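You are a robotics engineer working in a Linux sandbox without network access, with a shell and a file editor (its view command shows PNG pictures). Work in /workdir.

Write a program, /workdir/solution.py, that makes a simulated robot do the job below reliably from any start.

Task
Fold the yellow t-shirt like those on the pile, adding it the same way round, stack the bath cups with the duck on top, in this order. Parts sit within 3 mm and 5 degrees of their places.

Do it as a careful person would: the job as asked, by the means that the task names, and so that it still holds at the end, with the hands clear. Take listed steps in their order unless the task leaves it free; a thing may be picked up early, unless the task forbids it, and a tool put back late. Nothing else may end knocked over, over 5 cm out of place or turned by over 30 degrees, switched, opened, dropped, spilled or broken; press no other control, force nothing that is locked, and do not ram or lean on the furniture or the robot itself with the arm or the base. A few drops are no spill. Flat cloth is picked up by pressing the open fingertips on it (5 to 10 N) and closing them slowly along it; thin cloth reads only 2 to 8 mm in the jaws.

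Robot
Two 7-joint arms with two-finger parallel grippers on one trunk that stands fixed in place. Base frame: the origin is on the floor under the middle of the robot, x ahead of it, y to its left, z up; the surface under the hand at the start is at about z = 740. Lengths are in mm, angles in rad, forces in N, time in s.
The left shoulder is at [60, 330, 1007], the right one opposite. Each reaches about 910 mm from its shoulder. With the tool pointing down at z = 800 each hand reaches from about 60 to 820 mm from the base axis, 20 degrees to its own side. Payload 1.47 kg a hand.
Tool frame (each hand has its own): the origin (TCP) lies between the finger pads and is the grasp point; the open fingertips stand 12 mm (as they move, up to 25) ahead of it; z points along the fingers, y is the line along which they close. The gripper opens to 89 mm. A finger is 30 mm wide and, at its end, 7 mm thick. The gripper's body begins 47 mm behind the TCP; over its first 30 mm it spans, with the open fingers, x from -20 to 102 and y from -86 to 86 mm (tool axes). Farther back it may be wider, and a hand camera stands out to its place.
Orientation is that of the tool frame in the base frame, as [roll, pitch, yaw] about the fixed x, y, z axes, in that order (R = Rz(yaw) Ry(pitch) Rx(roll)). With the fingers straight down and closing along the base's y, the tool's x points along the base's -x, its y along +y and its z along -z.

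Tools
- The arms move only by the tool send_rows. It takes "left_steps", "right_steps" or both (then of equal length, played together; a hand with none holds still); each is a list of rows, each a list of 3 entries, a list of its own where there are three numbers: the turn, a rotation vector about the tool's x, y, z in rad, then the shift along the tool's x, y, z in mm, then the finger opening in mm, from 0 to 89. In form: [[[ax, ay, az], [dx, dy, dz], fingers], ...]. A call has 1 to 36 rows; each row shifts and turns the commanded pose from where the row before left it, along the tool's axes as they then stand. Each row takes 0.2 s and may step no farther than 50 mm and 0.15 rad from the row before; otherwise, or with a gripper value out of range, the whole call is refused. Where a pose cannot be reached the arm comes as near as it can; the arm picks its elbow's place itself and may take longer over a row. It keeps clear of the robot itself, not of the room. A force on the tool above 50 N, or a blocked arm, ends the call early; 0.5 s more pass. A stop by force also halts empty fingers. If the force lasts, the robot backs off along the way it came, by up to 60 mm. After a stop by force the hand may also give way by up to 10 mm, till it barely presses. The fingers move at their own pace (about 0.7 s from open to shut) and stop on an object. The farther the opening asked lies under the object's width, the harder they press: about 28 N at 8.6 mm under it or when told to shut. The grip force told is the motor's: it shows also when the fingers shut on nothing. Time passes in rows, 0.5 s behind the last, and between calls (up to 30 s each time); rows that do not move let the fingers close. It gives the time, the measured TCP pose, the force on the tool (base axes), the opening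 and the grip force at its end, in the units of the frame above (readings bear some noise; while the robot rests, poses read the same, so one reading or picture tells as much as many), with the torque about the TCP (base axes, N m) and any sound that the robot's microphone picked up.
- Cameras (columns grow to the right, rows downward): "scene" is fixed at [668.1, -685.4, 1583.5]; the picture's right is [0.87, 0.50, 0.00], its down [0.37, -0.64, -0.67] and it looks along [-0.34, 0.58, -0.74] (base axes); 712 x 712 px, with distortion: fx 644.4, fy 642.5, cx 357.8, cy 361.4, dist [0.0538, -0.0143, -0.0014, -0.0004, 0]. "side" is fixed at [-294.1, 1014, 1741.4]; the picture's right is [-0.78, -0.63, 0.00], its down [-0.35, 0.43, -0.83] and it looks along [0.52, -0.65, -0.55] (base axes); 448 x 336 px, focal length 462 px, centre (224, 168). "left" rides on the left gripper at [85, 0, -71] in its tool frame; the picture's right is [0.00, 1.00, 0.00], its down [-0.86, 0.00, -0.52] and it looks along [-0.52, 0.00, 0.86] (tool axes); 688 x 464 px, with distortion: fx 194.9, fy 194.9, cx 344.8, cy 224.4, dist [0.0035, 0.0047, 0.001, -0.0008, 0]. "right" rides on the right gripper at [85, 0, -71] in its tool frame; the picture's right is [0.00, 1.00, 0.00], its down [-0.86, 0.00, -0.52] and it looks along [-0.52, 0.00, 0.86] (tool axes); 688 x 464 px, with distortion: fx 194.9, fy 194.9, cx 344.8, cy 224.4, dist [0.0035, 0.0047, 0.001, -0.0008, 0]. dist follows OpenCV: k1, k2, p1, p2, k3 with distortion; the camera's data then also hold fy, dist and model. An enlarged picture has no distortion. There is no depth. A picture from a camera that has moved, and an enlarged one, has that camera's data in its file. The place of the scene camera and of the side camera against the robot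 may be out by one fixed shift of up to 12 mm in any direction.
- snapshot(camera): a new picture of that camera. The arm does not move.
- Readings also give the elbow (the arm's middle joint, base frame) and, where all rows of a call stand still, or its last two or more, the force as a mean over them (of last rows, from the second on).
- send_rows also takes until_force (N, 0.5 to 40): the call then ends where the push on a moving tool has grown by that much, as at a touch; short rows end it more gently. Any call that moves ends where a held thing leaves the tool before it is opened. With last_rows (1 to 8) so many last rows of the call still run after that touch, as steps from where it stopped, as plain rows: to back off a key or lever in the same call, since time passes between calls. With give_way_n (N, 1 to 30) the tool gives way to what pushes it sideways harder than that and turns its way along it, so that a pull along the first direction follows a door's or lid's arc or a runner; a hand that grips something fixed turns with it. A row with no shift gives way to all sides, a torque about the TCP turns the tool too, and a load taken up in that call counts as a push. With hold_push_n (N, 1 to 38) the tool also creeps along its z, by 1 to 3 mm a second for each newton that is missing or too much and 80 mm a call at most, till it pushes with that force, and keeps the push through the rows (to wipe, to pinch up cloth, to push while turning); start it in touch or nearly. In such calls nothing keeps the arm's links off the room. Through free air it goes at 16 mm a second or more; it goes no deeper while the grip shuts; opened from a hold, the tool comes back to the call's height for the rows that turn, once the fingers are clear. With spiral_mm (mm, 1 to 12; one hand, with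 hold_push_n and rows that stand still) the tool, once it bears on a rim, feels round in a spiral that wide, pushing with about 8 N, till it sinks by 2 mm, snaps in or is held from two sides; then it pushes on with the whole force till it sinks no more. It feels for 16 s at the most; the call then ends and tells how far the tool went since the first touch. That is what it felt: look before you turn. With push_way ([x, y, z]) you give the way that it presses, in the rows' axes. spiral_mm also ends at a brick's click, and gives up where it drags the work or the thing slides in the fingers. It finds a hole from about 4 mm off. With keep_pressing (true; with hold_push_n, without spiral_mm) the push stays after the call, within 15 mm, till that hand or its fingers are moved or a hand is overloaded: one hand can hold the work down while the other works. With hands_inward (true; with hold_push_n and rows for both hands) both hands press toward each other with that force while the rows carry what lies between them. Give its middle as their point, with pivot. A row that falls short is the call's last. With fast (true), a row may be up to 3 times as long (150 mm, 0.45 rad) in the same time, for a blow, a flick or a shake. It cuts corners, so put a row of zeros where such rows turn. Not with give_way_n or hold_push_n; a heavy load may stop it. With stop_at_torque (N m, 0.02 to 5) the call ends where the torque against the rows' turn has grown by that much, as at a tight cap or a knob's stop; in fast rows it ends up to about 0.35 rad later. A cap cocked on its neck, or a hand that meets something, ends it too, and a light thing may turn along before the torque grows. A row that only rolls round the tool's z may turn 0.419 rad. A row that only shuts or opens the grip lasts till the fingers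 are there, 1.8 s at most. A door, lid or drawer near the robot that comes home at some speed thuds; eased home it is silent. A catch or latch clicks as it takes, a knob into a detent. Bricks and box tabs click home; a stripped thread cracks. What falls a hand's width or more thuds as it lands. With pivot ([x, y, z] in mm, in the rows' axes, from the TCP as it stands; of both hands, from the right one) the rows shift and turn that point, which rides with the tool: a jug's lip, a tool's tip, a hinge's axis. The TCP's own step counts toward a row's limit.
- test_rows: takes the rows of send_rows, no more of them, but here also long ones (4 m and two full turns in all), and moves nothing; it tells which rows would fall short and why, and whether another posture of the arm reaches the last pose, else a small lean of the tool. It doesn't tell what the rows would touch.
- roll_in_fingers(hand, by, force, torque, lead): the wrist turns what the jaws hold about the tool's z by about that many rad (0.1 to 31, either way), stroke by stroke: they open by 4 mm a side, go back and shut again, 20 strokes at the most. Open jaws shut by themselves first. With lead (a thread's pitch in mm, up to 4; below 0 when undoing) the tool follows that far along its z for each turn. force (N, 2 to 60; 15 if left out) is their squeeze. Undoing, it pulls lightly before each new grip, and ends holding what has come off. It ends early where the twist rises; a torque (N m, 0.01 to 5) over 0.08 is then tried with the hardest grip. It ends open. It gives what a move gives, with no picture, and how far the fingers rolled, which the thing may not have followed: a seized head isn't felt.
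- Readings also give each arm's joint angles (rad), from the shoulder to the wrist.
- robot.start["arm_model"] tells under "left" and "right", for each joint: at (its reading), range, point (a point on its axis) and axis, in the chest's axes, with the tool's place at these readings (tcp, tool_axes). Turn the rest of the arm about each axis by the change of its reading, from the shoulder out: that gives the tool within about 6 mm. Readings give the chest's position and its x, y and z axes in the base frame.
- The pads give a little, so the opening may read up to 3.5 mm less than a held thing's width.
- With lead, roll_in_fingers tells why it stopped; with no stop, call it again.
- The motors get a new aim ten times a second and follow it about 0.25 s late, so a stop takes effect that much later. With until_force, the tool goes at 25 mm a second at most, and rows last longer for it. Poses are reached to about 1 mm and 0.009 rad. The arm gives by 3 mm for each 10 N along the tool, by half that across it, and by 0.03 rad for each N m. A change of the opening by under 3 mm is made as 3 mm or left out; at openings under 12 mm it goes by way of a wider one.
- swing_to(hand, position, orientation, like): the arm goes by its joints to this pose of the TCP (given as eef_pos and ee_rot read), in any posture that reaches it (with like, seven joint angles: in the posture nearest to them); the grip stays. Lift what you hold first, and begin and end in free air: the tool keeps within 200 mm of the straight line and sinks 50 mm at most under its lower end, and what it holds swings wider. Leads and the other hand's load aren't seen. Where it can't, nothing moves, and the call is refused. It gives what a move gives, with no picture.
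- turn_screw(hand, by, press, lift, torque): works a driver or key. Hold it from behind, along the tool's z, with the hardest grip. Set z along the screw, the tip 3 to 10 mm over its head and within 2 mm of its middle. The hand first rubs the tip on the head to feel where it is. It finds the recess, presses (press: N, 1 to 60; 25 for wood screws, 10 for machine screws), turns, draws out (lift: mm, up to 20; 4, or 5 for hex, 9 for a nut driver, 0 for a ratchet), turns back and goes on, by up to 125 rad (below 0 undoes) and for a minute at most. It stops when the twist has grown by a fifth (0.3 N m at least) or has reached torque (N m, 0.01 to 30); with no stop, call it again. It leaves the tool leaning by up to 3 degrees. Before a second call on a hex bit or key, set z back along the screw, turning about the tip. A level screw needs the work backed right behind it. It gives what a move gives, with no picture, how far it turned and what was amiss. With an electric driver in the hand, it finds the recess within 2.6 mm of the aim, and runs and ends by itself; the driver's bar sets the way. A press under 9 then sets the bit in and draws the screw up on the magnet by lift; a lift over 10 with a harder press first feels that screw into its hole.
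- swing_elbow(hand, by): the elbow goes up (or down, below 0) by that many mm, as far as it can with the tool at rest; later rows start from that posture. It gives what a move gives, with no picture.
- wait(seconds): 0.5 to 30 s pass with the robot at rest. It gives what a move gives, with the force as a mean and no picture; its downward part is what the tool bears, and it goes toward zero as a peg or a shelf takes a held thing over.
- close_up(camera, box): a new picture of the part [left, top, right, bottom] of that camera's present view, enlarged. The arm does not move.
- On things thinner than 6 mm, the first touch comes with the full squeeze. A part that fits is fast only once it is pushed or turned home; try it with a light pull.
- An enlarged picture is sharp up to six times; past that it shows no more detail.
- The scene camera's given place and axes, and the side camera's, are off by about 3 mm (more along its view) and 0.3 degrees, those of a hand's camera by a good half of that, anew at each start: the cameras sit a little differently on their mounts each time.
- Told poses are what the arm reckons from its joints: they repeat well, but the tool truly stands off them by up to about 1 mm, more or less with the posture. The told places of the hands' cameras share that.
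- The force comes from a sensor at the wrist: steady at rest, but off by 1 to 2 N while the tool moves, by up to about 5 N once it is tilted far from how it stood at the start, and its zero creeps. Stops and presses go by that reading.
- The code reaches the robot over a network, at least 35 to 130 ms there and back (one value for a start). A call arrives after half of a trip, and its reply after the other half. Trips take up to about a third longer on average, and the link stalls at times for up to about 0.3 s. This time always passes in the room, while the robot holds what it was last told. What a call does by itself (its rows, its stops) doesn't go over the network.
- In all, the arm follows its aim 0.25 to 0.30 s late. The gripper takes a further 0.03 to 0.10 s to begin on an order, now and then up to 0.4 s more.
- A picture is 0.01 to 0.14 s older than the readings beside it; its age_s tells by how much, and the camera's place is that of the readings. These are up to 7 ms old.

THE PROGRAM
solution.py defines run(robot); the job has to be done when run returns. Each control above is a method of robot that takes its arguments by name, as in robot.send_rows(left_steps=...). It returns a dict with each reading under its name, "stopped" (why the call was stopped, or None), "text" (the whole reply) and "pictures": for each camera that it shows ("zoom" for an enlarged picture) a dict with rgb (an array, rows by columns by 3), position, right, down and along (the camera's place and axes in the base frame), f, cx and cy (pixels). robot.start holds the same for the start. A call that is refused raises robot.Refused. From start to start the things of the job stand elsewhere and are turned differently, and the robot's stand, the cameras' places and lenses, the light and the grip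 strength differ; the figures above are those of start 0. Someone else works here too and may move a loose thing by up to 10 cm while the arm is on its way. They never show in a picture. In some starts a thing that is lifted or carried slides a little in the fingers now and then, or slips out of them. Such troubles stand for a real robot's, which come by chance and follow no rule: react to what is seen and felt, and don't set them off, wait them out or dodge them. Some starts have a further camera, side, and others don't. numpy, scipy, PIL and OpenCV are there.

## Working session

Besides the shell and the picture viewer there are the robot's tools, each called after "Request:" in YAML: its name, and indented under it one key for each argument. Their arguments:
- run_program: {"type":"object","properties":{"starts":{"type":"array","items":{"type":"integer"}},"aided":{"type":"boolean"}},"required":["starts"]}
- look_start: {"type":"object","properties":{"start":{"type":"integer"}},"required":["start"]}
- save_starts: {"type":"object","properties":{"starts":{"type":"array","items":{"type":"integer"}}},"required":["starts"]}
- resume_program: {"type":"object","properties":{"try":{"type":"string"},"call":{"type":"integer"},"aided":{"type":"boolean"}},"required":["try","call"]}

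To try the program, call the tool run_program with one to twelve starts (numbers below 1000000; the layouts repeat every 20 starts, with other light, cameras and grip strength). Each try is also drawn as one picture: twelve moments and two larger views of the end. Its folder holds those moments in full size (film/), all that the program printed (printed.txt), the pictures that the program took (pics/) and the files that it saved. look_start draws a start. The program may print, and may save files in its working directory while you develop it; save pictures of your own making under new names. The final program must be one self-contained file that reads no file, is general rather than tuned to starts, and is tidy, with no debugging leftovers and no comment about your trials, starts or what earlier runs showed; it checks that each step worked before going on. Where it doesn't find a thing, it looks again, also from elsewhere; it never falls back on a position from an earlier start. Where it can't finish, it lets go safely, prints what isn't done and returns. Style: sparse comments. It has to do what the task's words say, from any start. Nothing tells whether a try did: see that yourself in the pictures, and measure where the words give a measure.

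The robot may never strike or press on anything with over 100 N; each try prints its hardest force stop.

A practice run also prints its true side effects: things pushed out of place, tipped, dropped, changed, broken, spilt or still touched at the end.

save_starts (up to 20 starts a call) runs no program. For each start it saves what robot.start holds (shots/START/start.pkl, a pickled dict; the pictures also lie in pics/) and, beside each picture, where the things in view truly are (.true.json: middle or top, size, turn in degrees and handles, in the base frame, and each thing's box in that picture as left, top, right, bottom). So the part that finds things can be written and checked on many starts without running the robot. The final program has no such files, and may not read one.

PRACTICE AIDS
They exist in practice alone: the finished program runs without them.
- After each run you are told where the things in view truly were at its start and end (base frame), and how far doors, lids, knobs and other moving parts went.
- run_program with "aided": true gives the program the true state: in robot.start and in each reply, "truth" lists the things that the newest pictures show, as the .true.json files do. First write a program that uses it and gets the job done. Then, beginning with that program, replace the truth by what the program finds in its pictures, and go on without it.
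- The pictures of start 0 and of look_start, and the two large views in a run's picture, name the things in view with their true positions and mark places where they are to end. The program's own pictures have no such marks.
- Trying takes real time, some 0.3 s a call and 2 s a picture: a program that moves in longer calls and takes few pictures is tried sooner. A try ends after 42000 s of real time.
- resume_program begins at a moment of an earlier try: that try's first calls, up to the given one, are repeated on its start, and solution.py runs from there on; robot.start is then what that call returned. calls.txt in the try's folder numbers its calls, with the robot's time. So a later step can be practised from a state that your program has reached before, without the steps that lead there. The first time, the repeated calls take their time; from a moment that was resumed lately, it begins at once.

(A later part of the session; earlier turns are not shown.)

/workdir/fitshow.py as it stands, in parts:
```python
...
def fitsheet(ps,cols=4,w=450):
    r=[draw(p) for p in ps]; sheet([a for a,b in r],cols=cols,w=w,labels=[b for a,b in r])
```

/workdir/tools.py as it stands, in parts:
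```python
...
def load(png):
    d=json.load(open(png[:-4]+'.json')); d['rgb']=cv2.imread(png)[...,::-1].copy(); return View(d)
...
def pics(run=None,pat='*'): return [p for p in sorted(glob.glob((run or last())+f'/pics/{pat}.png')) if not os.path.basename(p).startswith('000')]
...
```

```bash
cd /workdir; cat src/see.py src/dbg.py
```

```text
class Plan:
    """A picture spread on a level, with x along the columns and y along the rows."""

    def __init__(self, view, low, high, z, step):
        self.low, self.step = np.array(low, float), step
        xs, ys = np.arange(low[0], high[0], step), np.arange(low[1], high[1], step)
        self.grid = np.stack(np.broadcast_arrays(xs[None], ys[:, None], z), -1)
        rgb = cv2.GaussianBlur(view.sample(self.grid).astype(np.float32), (0, 0), 0.6)
        self.r, self.g, self.b = np.moveaxis(rgb, -1, 0)

    def yellow(self):
        return (self.b < 0.6 * self.g) & (self.g > 0.68 * self.r) & (self.g < 1.05 * self.r) & (self.g > 25)

    def pink(self):
        return (self.r * self.b > 1.03 * self.g ** 2) & (self.r > 1.2 * self.g) & (self.r < 1.8 * self.g)

    def blue(self):
        return (self.b > 1.15 * self.r) & (self.b > 40)

    def points(self, mask):
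        return self.grid[mask][:, :2]

    def outline(self, mask):
        lines, _ = cv2.findContours(mask.astype(np.uint8), cv2.RETR_EXTERNAL, cv2.CHAIN_APPROX_NONE)
        return self.low + self.step * max(lines, key=len)[:, 0].astype(float)

    def patch(self, colour):
        core = largest(ndimage.binary_opening(colour, iterations=2))
        return ndimage.binary_dilation(core, iterations=4, mask=colour)

    def hull(self, mask):
        filled = np.zeros(mask.shape, np.uint8)
        if mask.any():
            cv2.fillConvexPoly(filled, cv2.convexHull(cv2.findNonZero(mask.astype(np.uint8))), 1)
        return filled > 0


def largest(mask):
    labels, count = ndimage.label(mask)
    if not count:
        return mask
    return labels == 1 + np.argmax(np.bincount(labels.ravel())[1:])


class Frame:
    """Garment axes: u across, v from the collar to the hem."""

    def __init__(self, origin, v):
        self.origin, self.v = np.array(origin, float), unit(v)
        self.u = np.array([self.v[1], -self.v[0]])

    def __call__(self, u, v):
        return self.origin + np.multiply.outer(u, self.u) + np.multiply.outer(v, self.v)

    def local(self, points):
        return (np.asarray(points)[..., :2] - self.origin) @ np.array([self.u, self.v]).T


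HALF = np.array([(0, 15), (39, 0), (50, 14), (106, 40), (204, 98), (161, 161), (126, 146), (120, 341)], float)
PATTERN = np.vstack([HALF, HALF[:0:-1] * (-1, 1)])
CORNERS = {"hem": (HALF[7], unit((1, 1))), "sleeve": (HALF[4], unit((1, -0.15)))}
CENTRE = 180.0
FOLDED = np.array([163.0, 178.0])
PILE_TOP = TABLE + 60


def beyond(polygon, normal, offset):
    """The part of a polygon that lies past a line."""
    d = polygon @ normal - offset
    out = []
    for i in range(len(d)):
        if (d[i - 1] > 0) != (d[i] > 0):
            out.append(polygon[i] + (polygon[i - 1] - polygon[i]) * d[i] / (d[i] - d[i - 1]))
        if d[i] > 0:
            out.append(polygon[i])
    return np.array(out).reshape(-1, 2)


def mirrored(points, normal, offset):
    return points - 2 * np.multiply.outer(points @ normal - offset, normal)


class Lie:
    """The pattern placed on the table and folded once: centre, turn, and the fold's bearing and distance."""

    def __init__(self, p):
        self.p = np.array(p, float)
        self.frame = Frame(self.p[:2] - CENTRE * heading(p[2]), heading(p[2]))
        self.normal = heading(p[3])
        self.offset = self.p[:2] @ self.normal + p[4]

    def parts(self):
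        whole = self.frame(*PATTERN.T)
        flap = mirrored(beyond(whole, self.normal, self.offset), self.normal, self.offset)
        return beyond(whole, -self.normal, -self.offset), flap


class Cloth:
    """The yellow shirt as seen from above."""

    def __init__(self, view, z=TABLE + 6):
        plan = self.plan = Plan(view, (270, -760), (800, -110), z, 2.0)
        cloth, blue, blueness = plan.patch(plan.yellow()), plan.blue(), plan.b * plan.g / (plan.r + 1) ** 2
        mat = np.median(blueness[blue]) if blue.any() else 1.7
        self.motif = ndimage.binary_opening(blue & (blueness > 1.25 * mat)) & plan.hull(cloth)
        self.mask = ndimage.binary_fill_holes(largest(cloth | ndimage.binary_dilation(self.motif, iterations=2)))
        self.motif &= self.mask
        self.area = self.mask.sum() * 4.0
        if self.area < 4000:
            raise Trouble("the yellow shirt is not in view")
        self.edge = self.plan.outline(self.mask)
        self.middle = self.plan.points(self.mask).mean(0)
        self.shows_print = self.motif.sum() * 4.0 > 300

    def fullness(self, points, radius=30):
        """How much of a disc round each point is cloth."""
        k = int(radius / self.plan.step)
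        disc = cv2.getStructuringElement(cv2.MORPH_ELLIPSE, (2 * k + 1,) * 2).astype(np.float32)
        share = cv2.filter2D(self.mask.astype(np.float32), -1, disc / disc.sum(), borderType=cv2.BORDER_CONSTANT)
        at_px = np.rint((np.atleast_2d(points) - self.plan.low) / self.plan.step).astype(int)
        return share[at_px[:, 1], at_px[:, 0]]

    def inward(self, point, radius=35):
        inside = self.plan.points(self.mask)
        return unit(inside[np.linalg.norm(inside - point, axis=1) < radius].mean(0) - point)

    def extreme(self, way, near=None, radius=40):
        edge = self.edge if near is None else self.edge[np.linalg.norm(self.edge - near, axis=1) < radius]
        if not len(edge):
            return None
        reach = edge @ way
        rim = edge[reach > reach.max() - 2.5]
        return rim[np.argmin(np.linalg.norm(rim - np.median(rim, 0), axis=1))]

    def match(self, lie):
        drawn = np.zeros(self.mask.shape, np.uint8)
        for part in lie.parts():
            if len(part) > 2:
                cv2.fillPoly(drawn, [np.rint((part - self.plan.low) / self.plan.step * 8).astype(np.int32)], 1, shift=3)
        common = np.count_nonzero(drawn & self.mask)
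        return common / (np.count_nonzero(drawn) + self.area / 4 - common)

    def polish(self, p, free):
        p, best = np.array(p, float), self.match(Lie(p))
        moves = np.diag([1, 1, 0.006, 0.006, 1])[:free]
        if free == 5:
            moves = np.vstack([moves, [*heading(p[3]), 0, 0, -1]])
        for size in (12, 6, 3, 1.5):
            for _ in range(8):
                before = best
                for move in np.vstack([moves, -moves]) * size:
                    score = self.match(Lie(p + move))
                    if score > best:
                        p, best = p + move, score
                if best == before:
                    break
        return best, Lie(p)

    def flat_fit(self):
        tries = [[*self.middle, a, 0, 999] for a in np.arange(0, 2 * math.pi, 0.15)]
        return self.polish(max(tries, key=lambda p: self.match(Lie(p))), 3)

    def folded_fit(self):
        """Tries each long straight edge as the fold."""
        hull = cv2.approxPolyDP(cv2.convexHull(self.edge.astype(np.float32)), 6, True)[:, 0].astype(float)
        sides = sorted(zip(hull, np.roll(hull, 1, 0)), key=lambda s: -np.linalg.norm(s[0] - s[1]))[:5]
        step, half = 8.0, 30
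        inside, tries = self.plan.points(self.mask), []
        for a, b in sides:
            normal = unit([b[1] - a[1], a[0] - b[0]])
            normal *= np.sign(normal @ (a - self.middle))
            both = np.vstack([inside, mirrored(inside, normal, a @ normal)])
            low = both.min(0) - 15 * step
            cells = np.rint((both - low) / step).astype(int)
            field = np.zeros(np.maximum(cells.max(0)[::-1] + 16, 2 * half + 2), np.float32)
            field[cells[:, 1], cells[:, 0]] = 1
            for angle in np.arange(0, 2 * math.pi, 0.1):
                stamp = np.zeros((2 * half + 1,) * 2, np.float32)
                shape = Lie([0, 0, angle, 0, 999]).frame(*PATTERN.T)
                cv2.fillPoly(stamp, [np.rint((shape / step + half) * 8).astype(np.int32)], 1, shift=3)
                centre = low + step * (np.array(cv2.minMaxLoc(cv2.matchTemplate(field, stamp, cv2.TM_CCORR))[3]) + half)
                if (a - centre) @ normal < 0:
                    centre, angle = mirrored(centre, normal, a @ normal), bearing(mirrored(heading(angle), normal, 0))
                tries.append([*centre, angle, bearing(normal), (a - centre) @ normal])
        chosen = []
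        for p in sorted(tries, key=lambda p: -self.match(Lie(p))):
            if len(chosen) < 6 and all(abs(wrap(p[2] - q[2])) + abs(wrap(p[3] - q[3])) > 0.35 for q in chosen):
                chosen.append(p)
        return max((self.polish(p, 5) for p in chosen), key=lambda fit: fit[0])

    def fit(self):
        flat, folded = self.flat_fit(), self.folded_fit()
        return flat if flat[0] > folded[0] - 0.02 else folded

    def corner(self, lie, name, side):
        """Where to pinch that corner and the shirt's u axis there; None if it does not lie free."""
        uv, way = (a * (side, 1) for a in CORNERS[name])
        guess, axes = lie.frame(*uv), np.array([lie.frame.u, lie.frame.v])
        past = guess @ lie.normal - lie.offset
        if past > 30:
            guess, axes = mirrored(guess, lie.normal, lie.offset), mirrored(axes, lie.normal, 0)
        other = lie.parts()[0 if past > 0 else 1].astype(np.float32)
        if abs(past) > 35 and len(other) > 2 and cv2.pointPolygonTest(other, tuple(guess - 12 * way @ axes), False) > 0:
            return None
        found = self.extreme(way @ axes, guess, 45)
        if found is None or self.fullness(found)[0] > 0.43:
            return None
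        return found - 15 * way @ axes, axes[0]


class Pile:
    """The top shirt of the pile: its middle, the way its collar points and its corners."""

    def __init__(self, view):
        plan = Plan(view, (290, -420), (860, 160), PILE_TOP, 1.5)
        mask = plan.hull(plan.patch(plan.pink()))
        motif = largest(plan.blue() & ndimage.binary_erosion(mask, iterations=3))
        if not 0.7 < mask.sum() * 2.25 / FOLDED.prod() < 1.1 or motif.sum() < 100:
            raise Trouble("the pile is not in view")
        edge = plan.outline(mask)
        rough = bearing(plan.points(mask).mean(0) - plan.points(motif).mean(0))

        def spans(a):
            local = Frame((0, 0), -heading(a)).local(edge)
            return np.percentile(local, 3, axis=0), np.percentile(local, 97, axis=0)

        self.angle = min(rough + np.arange(-0.5, 0.5, 0.01), key=lambda a: np.ptp(spans(a), axis=0).prod())
        self.middle = Frame((0, 0), -heading(self.angle))(*np.mean(spans(self.angle), 0))
        self.frame = Frame(self.middle, -heading(self.angle))

    def gap(self, points):
        """How far points lie outside the pile."""
        return np.linalg.norm(np.maximum(abs(self.frame.local(points)) - FOLDED / 2 - 6, 0), axis=-1)


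import time
np.set_printoptions(precision=1, suppress=True, linewidth=200)
T0 = time.time()


def log(*a):
    with open("log.txt", "a") as f:
        print(*a, file=f)


def tell(A, tag="", hands=HANDS):
    s = A.state
    out = f"[{time.time()-T0:.0f}|{s['t']:.1f}] {tag}"
    for h in hands:
        p = A.pose(h)
        out += f" {h[0].upper()}{p[:3].round().astype(int)} y{p[3]:.2f} l{np.linalg.norm(p[4:6]):.2f} o{A.opening(h):.1f} f{A.force(h)}"
    if s.get("stopped"):
        text = str(s["stopped"])
        out += " touch" if "as much as was asked;" in text else " STOP " + text[:260]
    log(out)


def joints(A):
    log("   q", *[np.round(A.state[h + "_joint angles"], 2).tolist() for h in HANDS])


def shirt_truth(A):
    for t in A.state.get("truth", []):
        if t["name"].startswith("yellow"):
            return t


def tell_shirt(A):
    t = shirt_truth(A)
    if t:
        log("   shirt", np.array(t["own_corners"]).astype(int).tolist(), "neck", t["neck"], "open", t["lies_open"], "top", t["top_z"])


def note_all():
    plain = Arms.note
    def note(self, reply):
        r = plain(self, reply)
        odd = [f"{k}: {v}" for k, v in reply.items() if "short" in k or "sound" in k or "heard" in k]
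        if odd:
            log("   !", str(odd)[:300])
        return r
    Arms.note = note
    plain_move = Arms.move
    def move(self, *legs, **o):
        r = plain_move(self, *legs, **o)
        if not self.arrived and not o.get("until_force"):
            tell(self, "NOT ARRIVED")
            log("     ", [l for l in r["text"].split("\n") if not l.startswith(("left_", "right_", "chest", "t:"))])
        return r
    Arms.move = move


note_all()


def short(x):
    if isinstance(x, dict):
        return {k: short(v) for k, v in x.items()}
    if isinstance(x, (list, tuple)):
        return [short(v) for v in x]
    if isinstance(x, np.ndarray):
        return [short(v) for v in x.tolist()]
    if isinstance(x, (float, np.floating)):
        return round(float(x), 2) if abs(x) < 10 else int(round(x))
    return x


def trace(*a):
    log("  #", *short(a))


def spy(cls, *names):
    for name in names:
        def wrapped(self, *a, _f=getattr(cls, name), _n=name, **k):
            try:
                return _f(self, *a, **k)
            finally:
                tell(self.arms, _n)
        setattr(cls, name, wrapped)
```

```bash
cd /workdir; cat src/shirt.py src/e.py
```

```text
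MAT = np.array([525.0, -435.0])
REST = {"left": (360, -60, 950), "right": (570, -435, 1080)}
SIDE_FOLD = 78.0


def comfortable(hand, xy):
    return outward(hand, xy) + math.pi


class Folder:
    """Spreads the shirt, folds it and puts it on the pile."""

    def __init__(self, arms):
        self.arms = arms
        self.pile = None
        self.random = np.random.default_rng(1)

    def withdraw(self):
        A = self.arms
        up = {h: to(at(A.tip(h), max(A.tip(h)[2], 860))) for h in HANDS}
        A.move(up, {"left": to(REST["left"], comfortable("left", REST["left"]), (0, 0), 40),
                    "right": to(REST["right"], math.pi, (0, 0), 89)})

    def survey(self, z=TABLE + 6):
        self.withdraw()
        return Cloth(self.arms.look("right", square(MAT, (240, 300), TABLE)), z)

    def inspect(self, xy, half, z):
        """A picture from straight above a place."""
        self.arms.go("right", to(at(np.add(xy, (-45, 0)), z + 250), math.pi, (0, 0), 89))
        return self.arms.look("right", square(xy, half, z))

    def find_pile(self):
        self.withdraw()
        for place in (None, (600, -150), (520, -40)):
            try:
                if place:
                    self.arms.move({"left": to((300, 200, 980)), "right": to(at(place, 1120))})
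                self.pile = Pile(self.arms.look("right"))
                return
            except Trouble:
                continue
        raise Trouble("the pile was not found")

    def free_y(self, x0, x1, margin):
        """How far to the left a hand may go between two x, clear of the pile."""
        y = -225.0
        while self.pile.gap(np.array([(x, y) for x in np.linspace(x0, x1, 12)])).min() < margin:
            y -= 5
        return y

    def left_reaches(self, xy):
        return np.linalg.norm(xy - SHOULDER["left"]) < 835 and self.pile.gap(xy) > 45 and xy[0] > 305

    def aim(self, hand, xy, across, gap=30):
        """The pose in which that hand pinches at xy, closing along across as far as its reach allows."""
        yaw = easy_yaw(hand, xy, bearing(across) - math.pi / 2)
        lean = within_reach(hand, to(at(xy, TABLE + 20), yaw, (0, 0), gap))[4:6]
        if np.linalg.norm(lean) > 0.1:
            yaw = comfortable(hand, xy) + np.clip(yaw - comfortable(hand, xy), -0.4, 0.4)
            xy = xy - heading(yaw) * min(9, 30 * np.linalg.norm(lean))
            lean = within_reach(hand, to(at(xy, TABLE + 20), yaw, (0, 0), gap), -heading(yaw))[4:6]
        return to(at(xy, TABLE), yaw, lean, gap)

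    def pinch(self, aims, force=4.5):
        A = self.arms
        lifted = lambda dz: {h: p + np.r_[0, 0, dz, np.zeros(4)] for h, p in aims.items()}
        A.move(lifted(115), lifted(30))
        if not A.arrived:
            raise Trouble("a hand does not get to the cloth")
        for hand, p in aims.items():
            for _ in range(2):
                A.go(hand, lifted(-8)[hand], until_force=force)
                if A.tip(hand)[2] < p[2] + 14:
                    break
        A.grip(0, *aims)
        self.check_hold(*aims)

    def check_hold(self, *hands):
        if any(self.arms.opening(h) < 0.9 for h in hands):
            raise Trouble("the cloth is not in the fingers")

    def carry(self, *legs, **options):
        A = self.arms
        reply = A.move(*legs, **options)
        self.check_hold(*(h for h in HANDS if h in legs[0]))
        if not options and (reply["stopped"] or not A.arrived):
            raise Trouble("the cloth could not be carried: %s" % (reply["stopped"] or "out of reach"))

    def let_go(self):
        """Lowers whatever is still held to the mat and opens both hands."""
        A = self.arms
        held = [h for h in HANDS if A.jaws[h] < 1 and A.opening(h) > 0.9]
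        if len(held) == 1 and A.tip(held[0])[2] > 830:
            xy = MAT if held == ["right"] else np.array([450, -330])
            other = HANDS[held == ["left"]]
            A.move({other: to(REST[other] if other == "left" else (560, -620, 1080), lean=(0, 0))})
            A.go(held[0], to(at(xy, A.tip(held[0])[2])), to(at(xy, 800)))
        if any(A.jaws[h] < 24 for h in HANDS):
            A.grip(30, *HANDS)

    def drape(self, xy, across):
        """Hangs the shirt from one place and draws it out along the mat."""
        self.pinch({"right": self.aim("right", xy, across, 38)})
        start = np.array([440, min(-255, self.free_y(400, 480, 75))])
        end = start + (55, -425)
        self.carry({"right": to(at(xy, 900))}, {"right": to(at(start + (20, -60), 1190), math.pi / 2 + math.pi)},
                   {"right": to(at(start, 1165))}, {"right": to(at(end, 765))})

    def far_end(self):
        A = self.arms
        out = heading(outward("left", (400, -230)))
        A.go("left", to((400, -230, 920), bearing(-out), 0.5 * out, 40))
        cloth = Cloth(A.look("left", square((470, -370), (170, 190), TABLE)), TABLE + 10)
        held = A.tip("right")[:2]
        way = unit(cloth.edge[np.argmax(np.linalg.norm(cloth.edge - held, axis=1))] - held)
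        end = cloth.extreme(way)
        return end + 15 * cloth.inward(end), np.linalg.norm(end - held)

    def lay(self, start, end, heights, w):
        """Draws the hanging shirt over the table's edge and down on the mat."""
        legs = []
        for t, zl, zr in heights:
            left, right = ((1 - t) * np.array(a) + t * np.array(b) for a, b in zip(start, end))
            along = unit(right - left)
            legs.append({"left": to(at(left, zl), np.clip(bearing(-along), *(comfortable("left", left) + np.array([-0.3, 0.3]))), (0, 0)),
                         "right": to(at(left + along * math.sqrt(w * w - (zr - zl) ** 2), zr), lean=(0, 0))})
        self.carry(*legs)
        self.arms.grip(26, *HANDS)

    def raise_both(self, y, w, z):
        A = self.arms
        left, right = A.pose("left"), A.pose("right")
        yaw = right[3] + wrap(math.pi / 2 - bearing(left - right))
        yaw += 2 * math.pi * round((3.3 - yaw) / (2 * math.pi))
        self.carry({"left": to(at(left, 850)), "right": to(at(right, 850))},
                   {"left": to((390, y, z), comfortable("left", (390, y)), (0, 0)), "right": to((400, y - w, z), yaw, (0, 0))})

    def stretch_and_lay(self):
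        A = self.arms
        self.raise_both(-230, min(310, np.linalg.norm(A.tip("left") - A.tip("right"))), 1110)
        self.carry({"right": to((400, -670, 1110))}, until_force=2.5)
        w = np.linalg.norm(A.tip("left") - A.tip("right")) - 6
        y = self.free_y(480, 570, 60)
        end = np.array([565, y])
        self.lay([(295, y - 45), (300, y - 45 - w)], [end, end + w * heading(-1.42)],
                 [(0, 1030, 1030), (0, 965, 965), (0.45, 820, 820), (1, 755, 755)], w)

    def side_lay(self, hem, sleeve):
        """Hangs the shirt from one side's hem corner and sleeve, so that it comes down flat."""
        self.pinch({"left": self.aim("left", *hem), "right": self.aim("right", *sleeve)})
        corner, v = np.array([560, self.free_y(470, 560, 58)]), heading(math.radians(107))
        F = Frame(corner - Frame((0, 0), v)(*HALF[7]), v)
        y, w = corner[1] - 100, 243
        self.raise_both(y + 30, w - 8, 1150)
        self.lay([(285, y), (285, y - w)], [F(111, 332), F(191, 100)],
                 [(0, 1110, 1150), (0, 1065, 1105), (0.43, 885, 925), (0.86, 775, 792), (1, 751, 750)], w)

    def funnel(self, xy, across):
        """Works from any place on the shirt to two far corners, and lays it down between them."""
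        for _ in range(3):
            self.drape(xy, across)
            xy, length = self.far_end()
            if length > 368 and self.left_reaches(xy):
                self.pinch({"left": self.aim("left", xy, heading(outward("left", xy) + math.pi / 2), 38)})
                return self.stretch_and_lay()
            self.arms.grip(30, "right")
            self.arms.move({"left": to(REST["left"], lean=(0, 0)), "right": to(self.arms.tip("right") + 100 * UP)})
            across = xy - self.arms.tip("right")[:2]
            if length < 150:
                return

    def loose_end(self, cloth):
        cloth = Cloth(self.inspect(cloth.middle, (200, 240), TABLE), TABLE + 10) if cloth.area < 45000 else cloth
        ends = [cloth.extreme(heading(a)) for a in np.arange(0, 2 * math.pi, 0.2)]
        ends = np.array([p for p in ends if p[0] > 304 and self.pile.gap(p) > 40] or [cloth.extreme(heading(0))])
        worth = np.linalg.norm(ends - cloth.middle, axis=1) / 900 - cloth.fullness(ends)
        end = ends[np.argmax(worth + self.random.uniform(0, 0.05, len(ends)))]
        inward = cloth.inward(end)
        return end + 16 * inward, inward

    def spread(self):
        """Returns once the shirt lies flat and face down within reach of both hands."""
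        relaid = 0
        for _ in range(14):
            try:
                cloth = self.survey()
                score, lie = cloth.fit()
                hems, sleeves = ({s: cloth.corner(lie, name, s) if score > 0.85 else None for s in (1, -1)} for name in CORNERS)
                sides = [s for s in (1, -1) if hems[s] and sleeves[s] and self.left_reaches(hems[s][0]) and sleeves[s][0][0] > 304]
                near = [s for s in (1, -1) if sleeves[s] and sleeves[-s] and self.left_reaches(sleeves[s][0])]
                trace("spread", score, lie.p, cloth.shows_print, hems, sleeves, sides)
                if len(sides) == 2 and not cloth.shows_print and self.is_flat(cloth, score, lie, hems, sleeves, relaid):
                    return lie.frame, hems, sleeves
                if sides:
                    s = sides[-1 if cloth.shows_print else 0]
                    relaid += len(sides) == 2 and not cloth.shows_print
                    self.side_lay(hems[s], sleeves[s])
                elif near:
                    s = max(near, key=lambda s: sleeves[s][0][1])
                    self.pinch({"left": self.aim("left", *sleeves[s]), "right": self.aim("right", *sleeves[-s])})
                    self.stretch_and_lay()
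                else:
                    free = [c for c in sleeves.values() if c and c[0][0] > 304]
                    self.funnel(*(free[0] if free else self.loose_end(cloth)))
            except Trouble as trouble:
                trace("trouble", trouble)
                self.let_go()
        raise Trouble("the shirt could not be spread")

    def is_flat(self, cloth, score, lie, hems, sleeves, tries):
        off = max(np.linalg.norm(found[s][0] - lie.frame(*(uv - 15 * way) * (s, 1)))
                  for found, (uv, way) in zip((hems, sleeves), CORNERS.values()) for s in (1, -1))
        trace("flat", off)
        return lie.p[4] > 500 and score > 0.92 - 0.01 * tries and off < 22 + 6 * tries and abs(wrap(lie.p[2] - 1.85)) < 0.4


spy(Folder, "pinch", "drape", "far_end", "raise_both", "lay", "survey")


def run(robot):
    A = Arms(robot)
    q = list(A.state["right_joint angles"])
    try:
        A.note(robot.swing_to(hand="right", position=[570, -435, 1105], orientation=[math.pi, 0, 0], like=[-1.3, 0.57, 1.55, 1.72, -0.58, 1.44, 0.34]))
    except robot.Refused as e:
        log("refused", e)
    tell(A, "swung"); joints(A)
    f = Folder(A)
    f.find_pile()
    trace("pile", f.pile.middle, math.degrees(f.pile.angle))
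    f.spread()
    joints(A)
```

```bash
cd /workdir; cat tools.py fitshow.py; ls runs/022_start13 runs/022_start13/pics | head -80; ls runs/022_start0/pics runs/022_start5/pics runs/022_start3/pics
```

```text
import sys,json,glob,os,pickle
exec(open('/workdir/src/base.py').read())
np.set_printoptions(precision=1, suppress=True, linewidth=200)
def load(png):
    d=json.load(open(png[:-4]+'.json')); d['rgb']=cv2.imread(png)[...,::-1].copy(); return View(d)
def ortho(v,x0,x1,y0,y1,z=740,s=1.0,grid=True):
    # picture: up = +x, left = +y
    xs=np.arange(x1,x0,-s); ys=np.arange(y1,y0,-s)
    P=np.stack(np.broadcast_arrays(xs[:,None],ys[None],z),-1)
    im=v.sample(P).copy()
    if grid:
        for x in range(int(np.ceil(x0/100))*100,int(x1),100):
            for y in range(int(np.ceil(y0/100))*100,int(y1),100):
                c=(int((y1-y)/s),int((x1-x)/s)); cv2.drawMarker(im,c,(255,255,255),cv2.MARKER_CROSS,7,1)
        for x in range(int(np.ceil(x0/100))*100,int(x1),100): cv2.putText(im,str(x),(0,int((x1-x)/s)),0,0.4,(255,0,0))
        for y in range(int(np.ceil(y0/100))*100,int(y1),100): cv2.putText(im,str(y),(int((y1-y)/s)-12,10),0,0.4,(255,0,0))
    return im
def sheet(ims,out='v/a.jpg',cols=3,w=520,labels=None):
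    ims=[cv2.resize(i,(w,int(i.shape[0]*w/i.shape[1])),interpolation=cv2.INTER_AREA) for i in ims]
    if labels:
        for i,l in zip(ims,labels): cv2.putText(i,str(l),(3,14),0,0.5,(255,255,255),3);cv2.putText(i,str(l),(3,14),0,0.5,(0,0,0),1)
    rows=[]
    for k in range(0,len(ims),cols):
        r=ims[k:k+cols]; h=max(i.shape[0] for i in r)
        r=[np.pad(i,((0,h-i.shape[0]),(0,0),(0,0))) for i in r]
        r+= [np.zeros_like(r[0])]*(cols-len(r)); rows.append(np.hstack(r))
    cv2.imwrite('/workdir/'+out,np.vstack(rows)[...,::-1],[cv2.IMWRITE_JPEG_QUALITY,88])
def last(k=-1): return sorted(glob.glob('/workdir/runs/*'))[k]
def pics(run=None,pat='*'): return [p for p in sorted(glob.glob((run or last())+f'/pics/{pat}.png')) if not os.path.basename(p).startswith('000')]
if __name__=='__main__':
    # tools.py run pattern cols width
    a=sys.argv[1:]+[None]*4
    run=last() if a[0] in (None,'-') else glob.glob(f'/workdir/runs/{a[0]}*')[0]
    ps=pics(run,a[1] or '*')
    sheet([load(p).rgb for p in ps],cols=int(a[2] or 4),w=int(a[3] or 400),labels=[os.path.basename(p)[:-4] for p in ps])
def newest():
    n=os.path.basename(last()).split('_')[0]
    return sorted(glob.glob(f'/workdir/runs/{n}_*'))
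def show(pat='*',cols=4,w=480,runs=None,sl=slice(None)):
    ps=sum([pics(r,pat)[sl] for r in (runs or newest())],[])
    sheet([fit(load(p).rgb) for p in ps],cols=cols,w=w,labels=[p.split('/')[-3][4:]+' '+os.path.basename(p)[:-4] for p in ps])
def fit(im):
    h,w=im.shape[:2]
    return im if h<w*0.8 else np.pad(im,((0,0),(int(w*0.24),)*2,(0,0)))
def tail(n,cols=3,w=560,crop=(40,400,60,600),run=None):
    ps=pics(run)[-n:]
    ims=[load(p).rgb for p in ps]
    ims=[i[crop[0]:crop[1],crop[2]:crop[3]] if 'scene' in p else i for i,p in zip(ims,ps)]
    sheet(ims,cols=cols,w=w,labels=[os.path.basename(p)[:-4] for p in ps])
from tools import *
import time
exec(open('/workdir/src/see.py').read())
def draw(png):
    v=load(png); c=Cloth(v); t=time.time()
    s0,l0=c.flat_fit(); s1,l1=c.folded_fit(); t=time.time()-t
    lie=l0 if s0>s1-0.01 else l1
    im=np.dstack([c.plan.r,c.plan.g,c.plan.b]).astype(np.uint8); im=cv2.resize(im,None,fx=2,fy=2)
    px=lambda p:np.rint(np.asarray(p)-c.plan.low+0.5).astype(np.int32)
    cv2.polylines(im,[px(c.edge)],True,(0,0,0),1)
    for part,col in zip(lie.parts(),((255,255,255),(255,0,0))):
        if len(part)>2: cv2.polylines(im,[px(part)],True,col,1)
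    for n,col in (('hem',(255,0,255)),('sleeve',(0,255,0))):
        for s in(-1,1):
            k=c.corner(lie,n,s)
            if k: cv2.circle(im,tuple(map(int,px(k[0]))),7,col,2)
    im=np.ascontiguousarray(im.transpose(1,0,2)[::-1,::-1])
    lab=f"{png.split('/')[-3][:3]}/{png.split('/')[-3].split('start')[1]} {os.path.basename(png)[:3]} {s0:.2f} {s1:.2f} A{c.area/1000:.0f} w{int(c.shows_print)} {t:.1f}s"
    return im,lab
def fitsheet(ps,cols=4,w=450):
    r=[draw(p) for p in ps]; sheet([a for a,b in r],cols=cols,w=w,labels=[b for a,b in r])
runs/022_start13:
calls.txt
film
film.png
log.txt
pics
printed.txt
solution.py

runs/022_start13/pics:
000_left.json
000_left.png
000_right.json
000_right.png
000_scene.json
000_scene.png
000_side.json
000_side.png
004_right.json
004_right.png
006_zoom.json
006_zoom.png
008_zoom.json
008_zoom.png
017_zoom.json
017_zoom.png
027_zoom.json
027_zoom.png
040_zoom.json
040_zoom.png
042_zoom.json
042_zoom.png
050_zoom.json
050_zoom.png
062_zoom.json
062_zoom.png
070_zoom.json
070_zoom.png
080_zoom.json
080_zoom.png
090_zoom.json
090_zoom.png
095_zoom.json
095_zoom.png
097_zoom.json
097_zoom.png
104_zoom.json
104_zoom.png
115_zoom.json
115_zoom.png
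117_zoom.json
117_zoom.png
125_zoom.json
125_zoom.png
135_zoom.json
135_zoom.png
137_zoom.json
137_zoom.png
145_zoom.json
145_zoom.png
155_zoom.json
155_zoom.png
166_zoom.json
166_zoom.png
174_zoom.json
174_zoom.png
183_zoom.json
183_zoom.png
193_zoom.json
193_zoom.png
200_zoom.json
200_zoom.png
210_zoom.json
210_zoom.png
220_zoom.json
220_zoom.png
228_zoom.json
228_zoom.png
236_zoom.json
236_zoom.png
runs/022_start0/pics:
000_left.json
000_left.png
000_right.json
000_right.png
000_scene.json
000_scene.png
000_side.json
000_side.png
004_right.json
004_right.png
006_zoom.json
006_zoom.png
008_zoom.json
008_zoom.png
016_zoom.json
016_zoom.png
026_zoom.json
026_zoom.png
036_zoom.json
036_zoom.png
041_zoom.json
041_zoom.png
045_zoom.json
045_zoom.png
048_zoom.json
048_zoom.png
052_zoom.json
052_zoom.png
062_zoom.json
062_zoom.png
072_zoom.json
072_zoom.png
082_zoom.json
082_zoom.png
087_zoom.json
087_zoom.png
089_zoom.json
089_zoom.png
097_zoom.json
097_zoom.png
108_zoom.json
108_zoom.png
116_zoom.json
116_zoom.png
128_zoom.json
128_zoom.png
138_zoom.json
138_zoom.png

runs/022_start3/pics:
000_left.json
000_left.png
000_right.json
000_right.png
000_scene.json
000_scene.png
000_side.json
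000_side.png
004_right.json
004_right.png
006_zoom.json
006_zoom.png
008_zoom.json
008_zoom.png
017_zoom.json
017_zoom.png
030_zoom.json
030_zoom.png
043_zoom.json
043_zoom.png
052_zoom.json
052_zoom.png
063_zoom.json
063_zoom.png
075_zoom.json
075_zoom.png
087_zoom.json
087_zoom.png
098_zoom.json
098_zoom.png
109_zoom.json
109_zoom.png

runs/022_start5/pics:
000_left.json
000_left.png
000_right.json
000_right.png
000_scene.json
000_scene.png
000_side.json
000_side.png
004_right.json
004_right.png
006_zoom.json
006_zoom.png
008_zoom.json
008_zoom.png
016_zoom.json
016_zoom.png
027_zoom.json
027_zoom.png
040_zoom.json
040_zoom.png
052_zoom.json
052_zoom.png
064_zoom.json
064_zoom.png
```

```bash
cd /workdir; cat > /tmp/a.py <<'E'
import sys; sys.path.insert(0,'/workdir')
from fitshow import *
ps=[]
for r in sys.argv[1:]:
    for p in pics(glob.glob(f'/workdir/runs/{r}')[0],'*zoom'):
        j=json.load(open(p[:-4]+'.json'))
        if j['position'][2]>1100 and abs(j['position'][1]+435)<30: ps.append(p)
fitsheet(ps,cols=5,w=380)
print(len(ps))
E
cp /tmp/a.py surveys.py; python3 surveys.py 022_start0 022_start5 022_start3
```

```text
21
```

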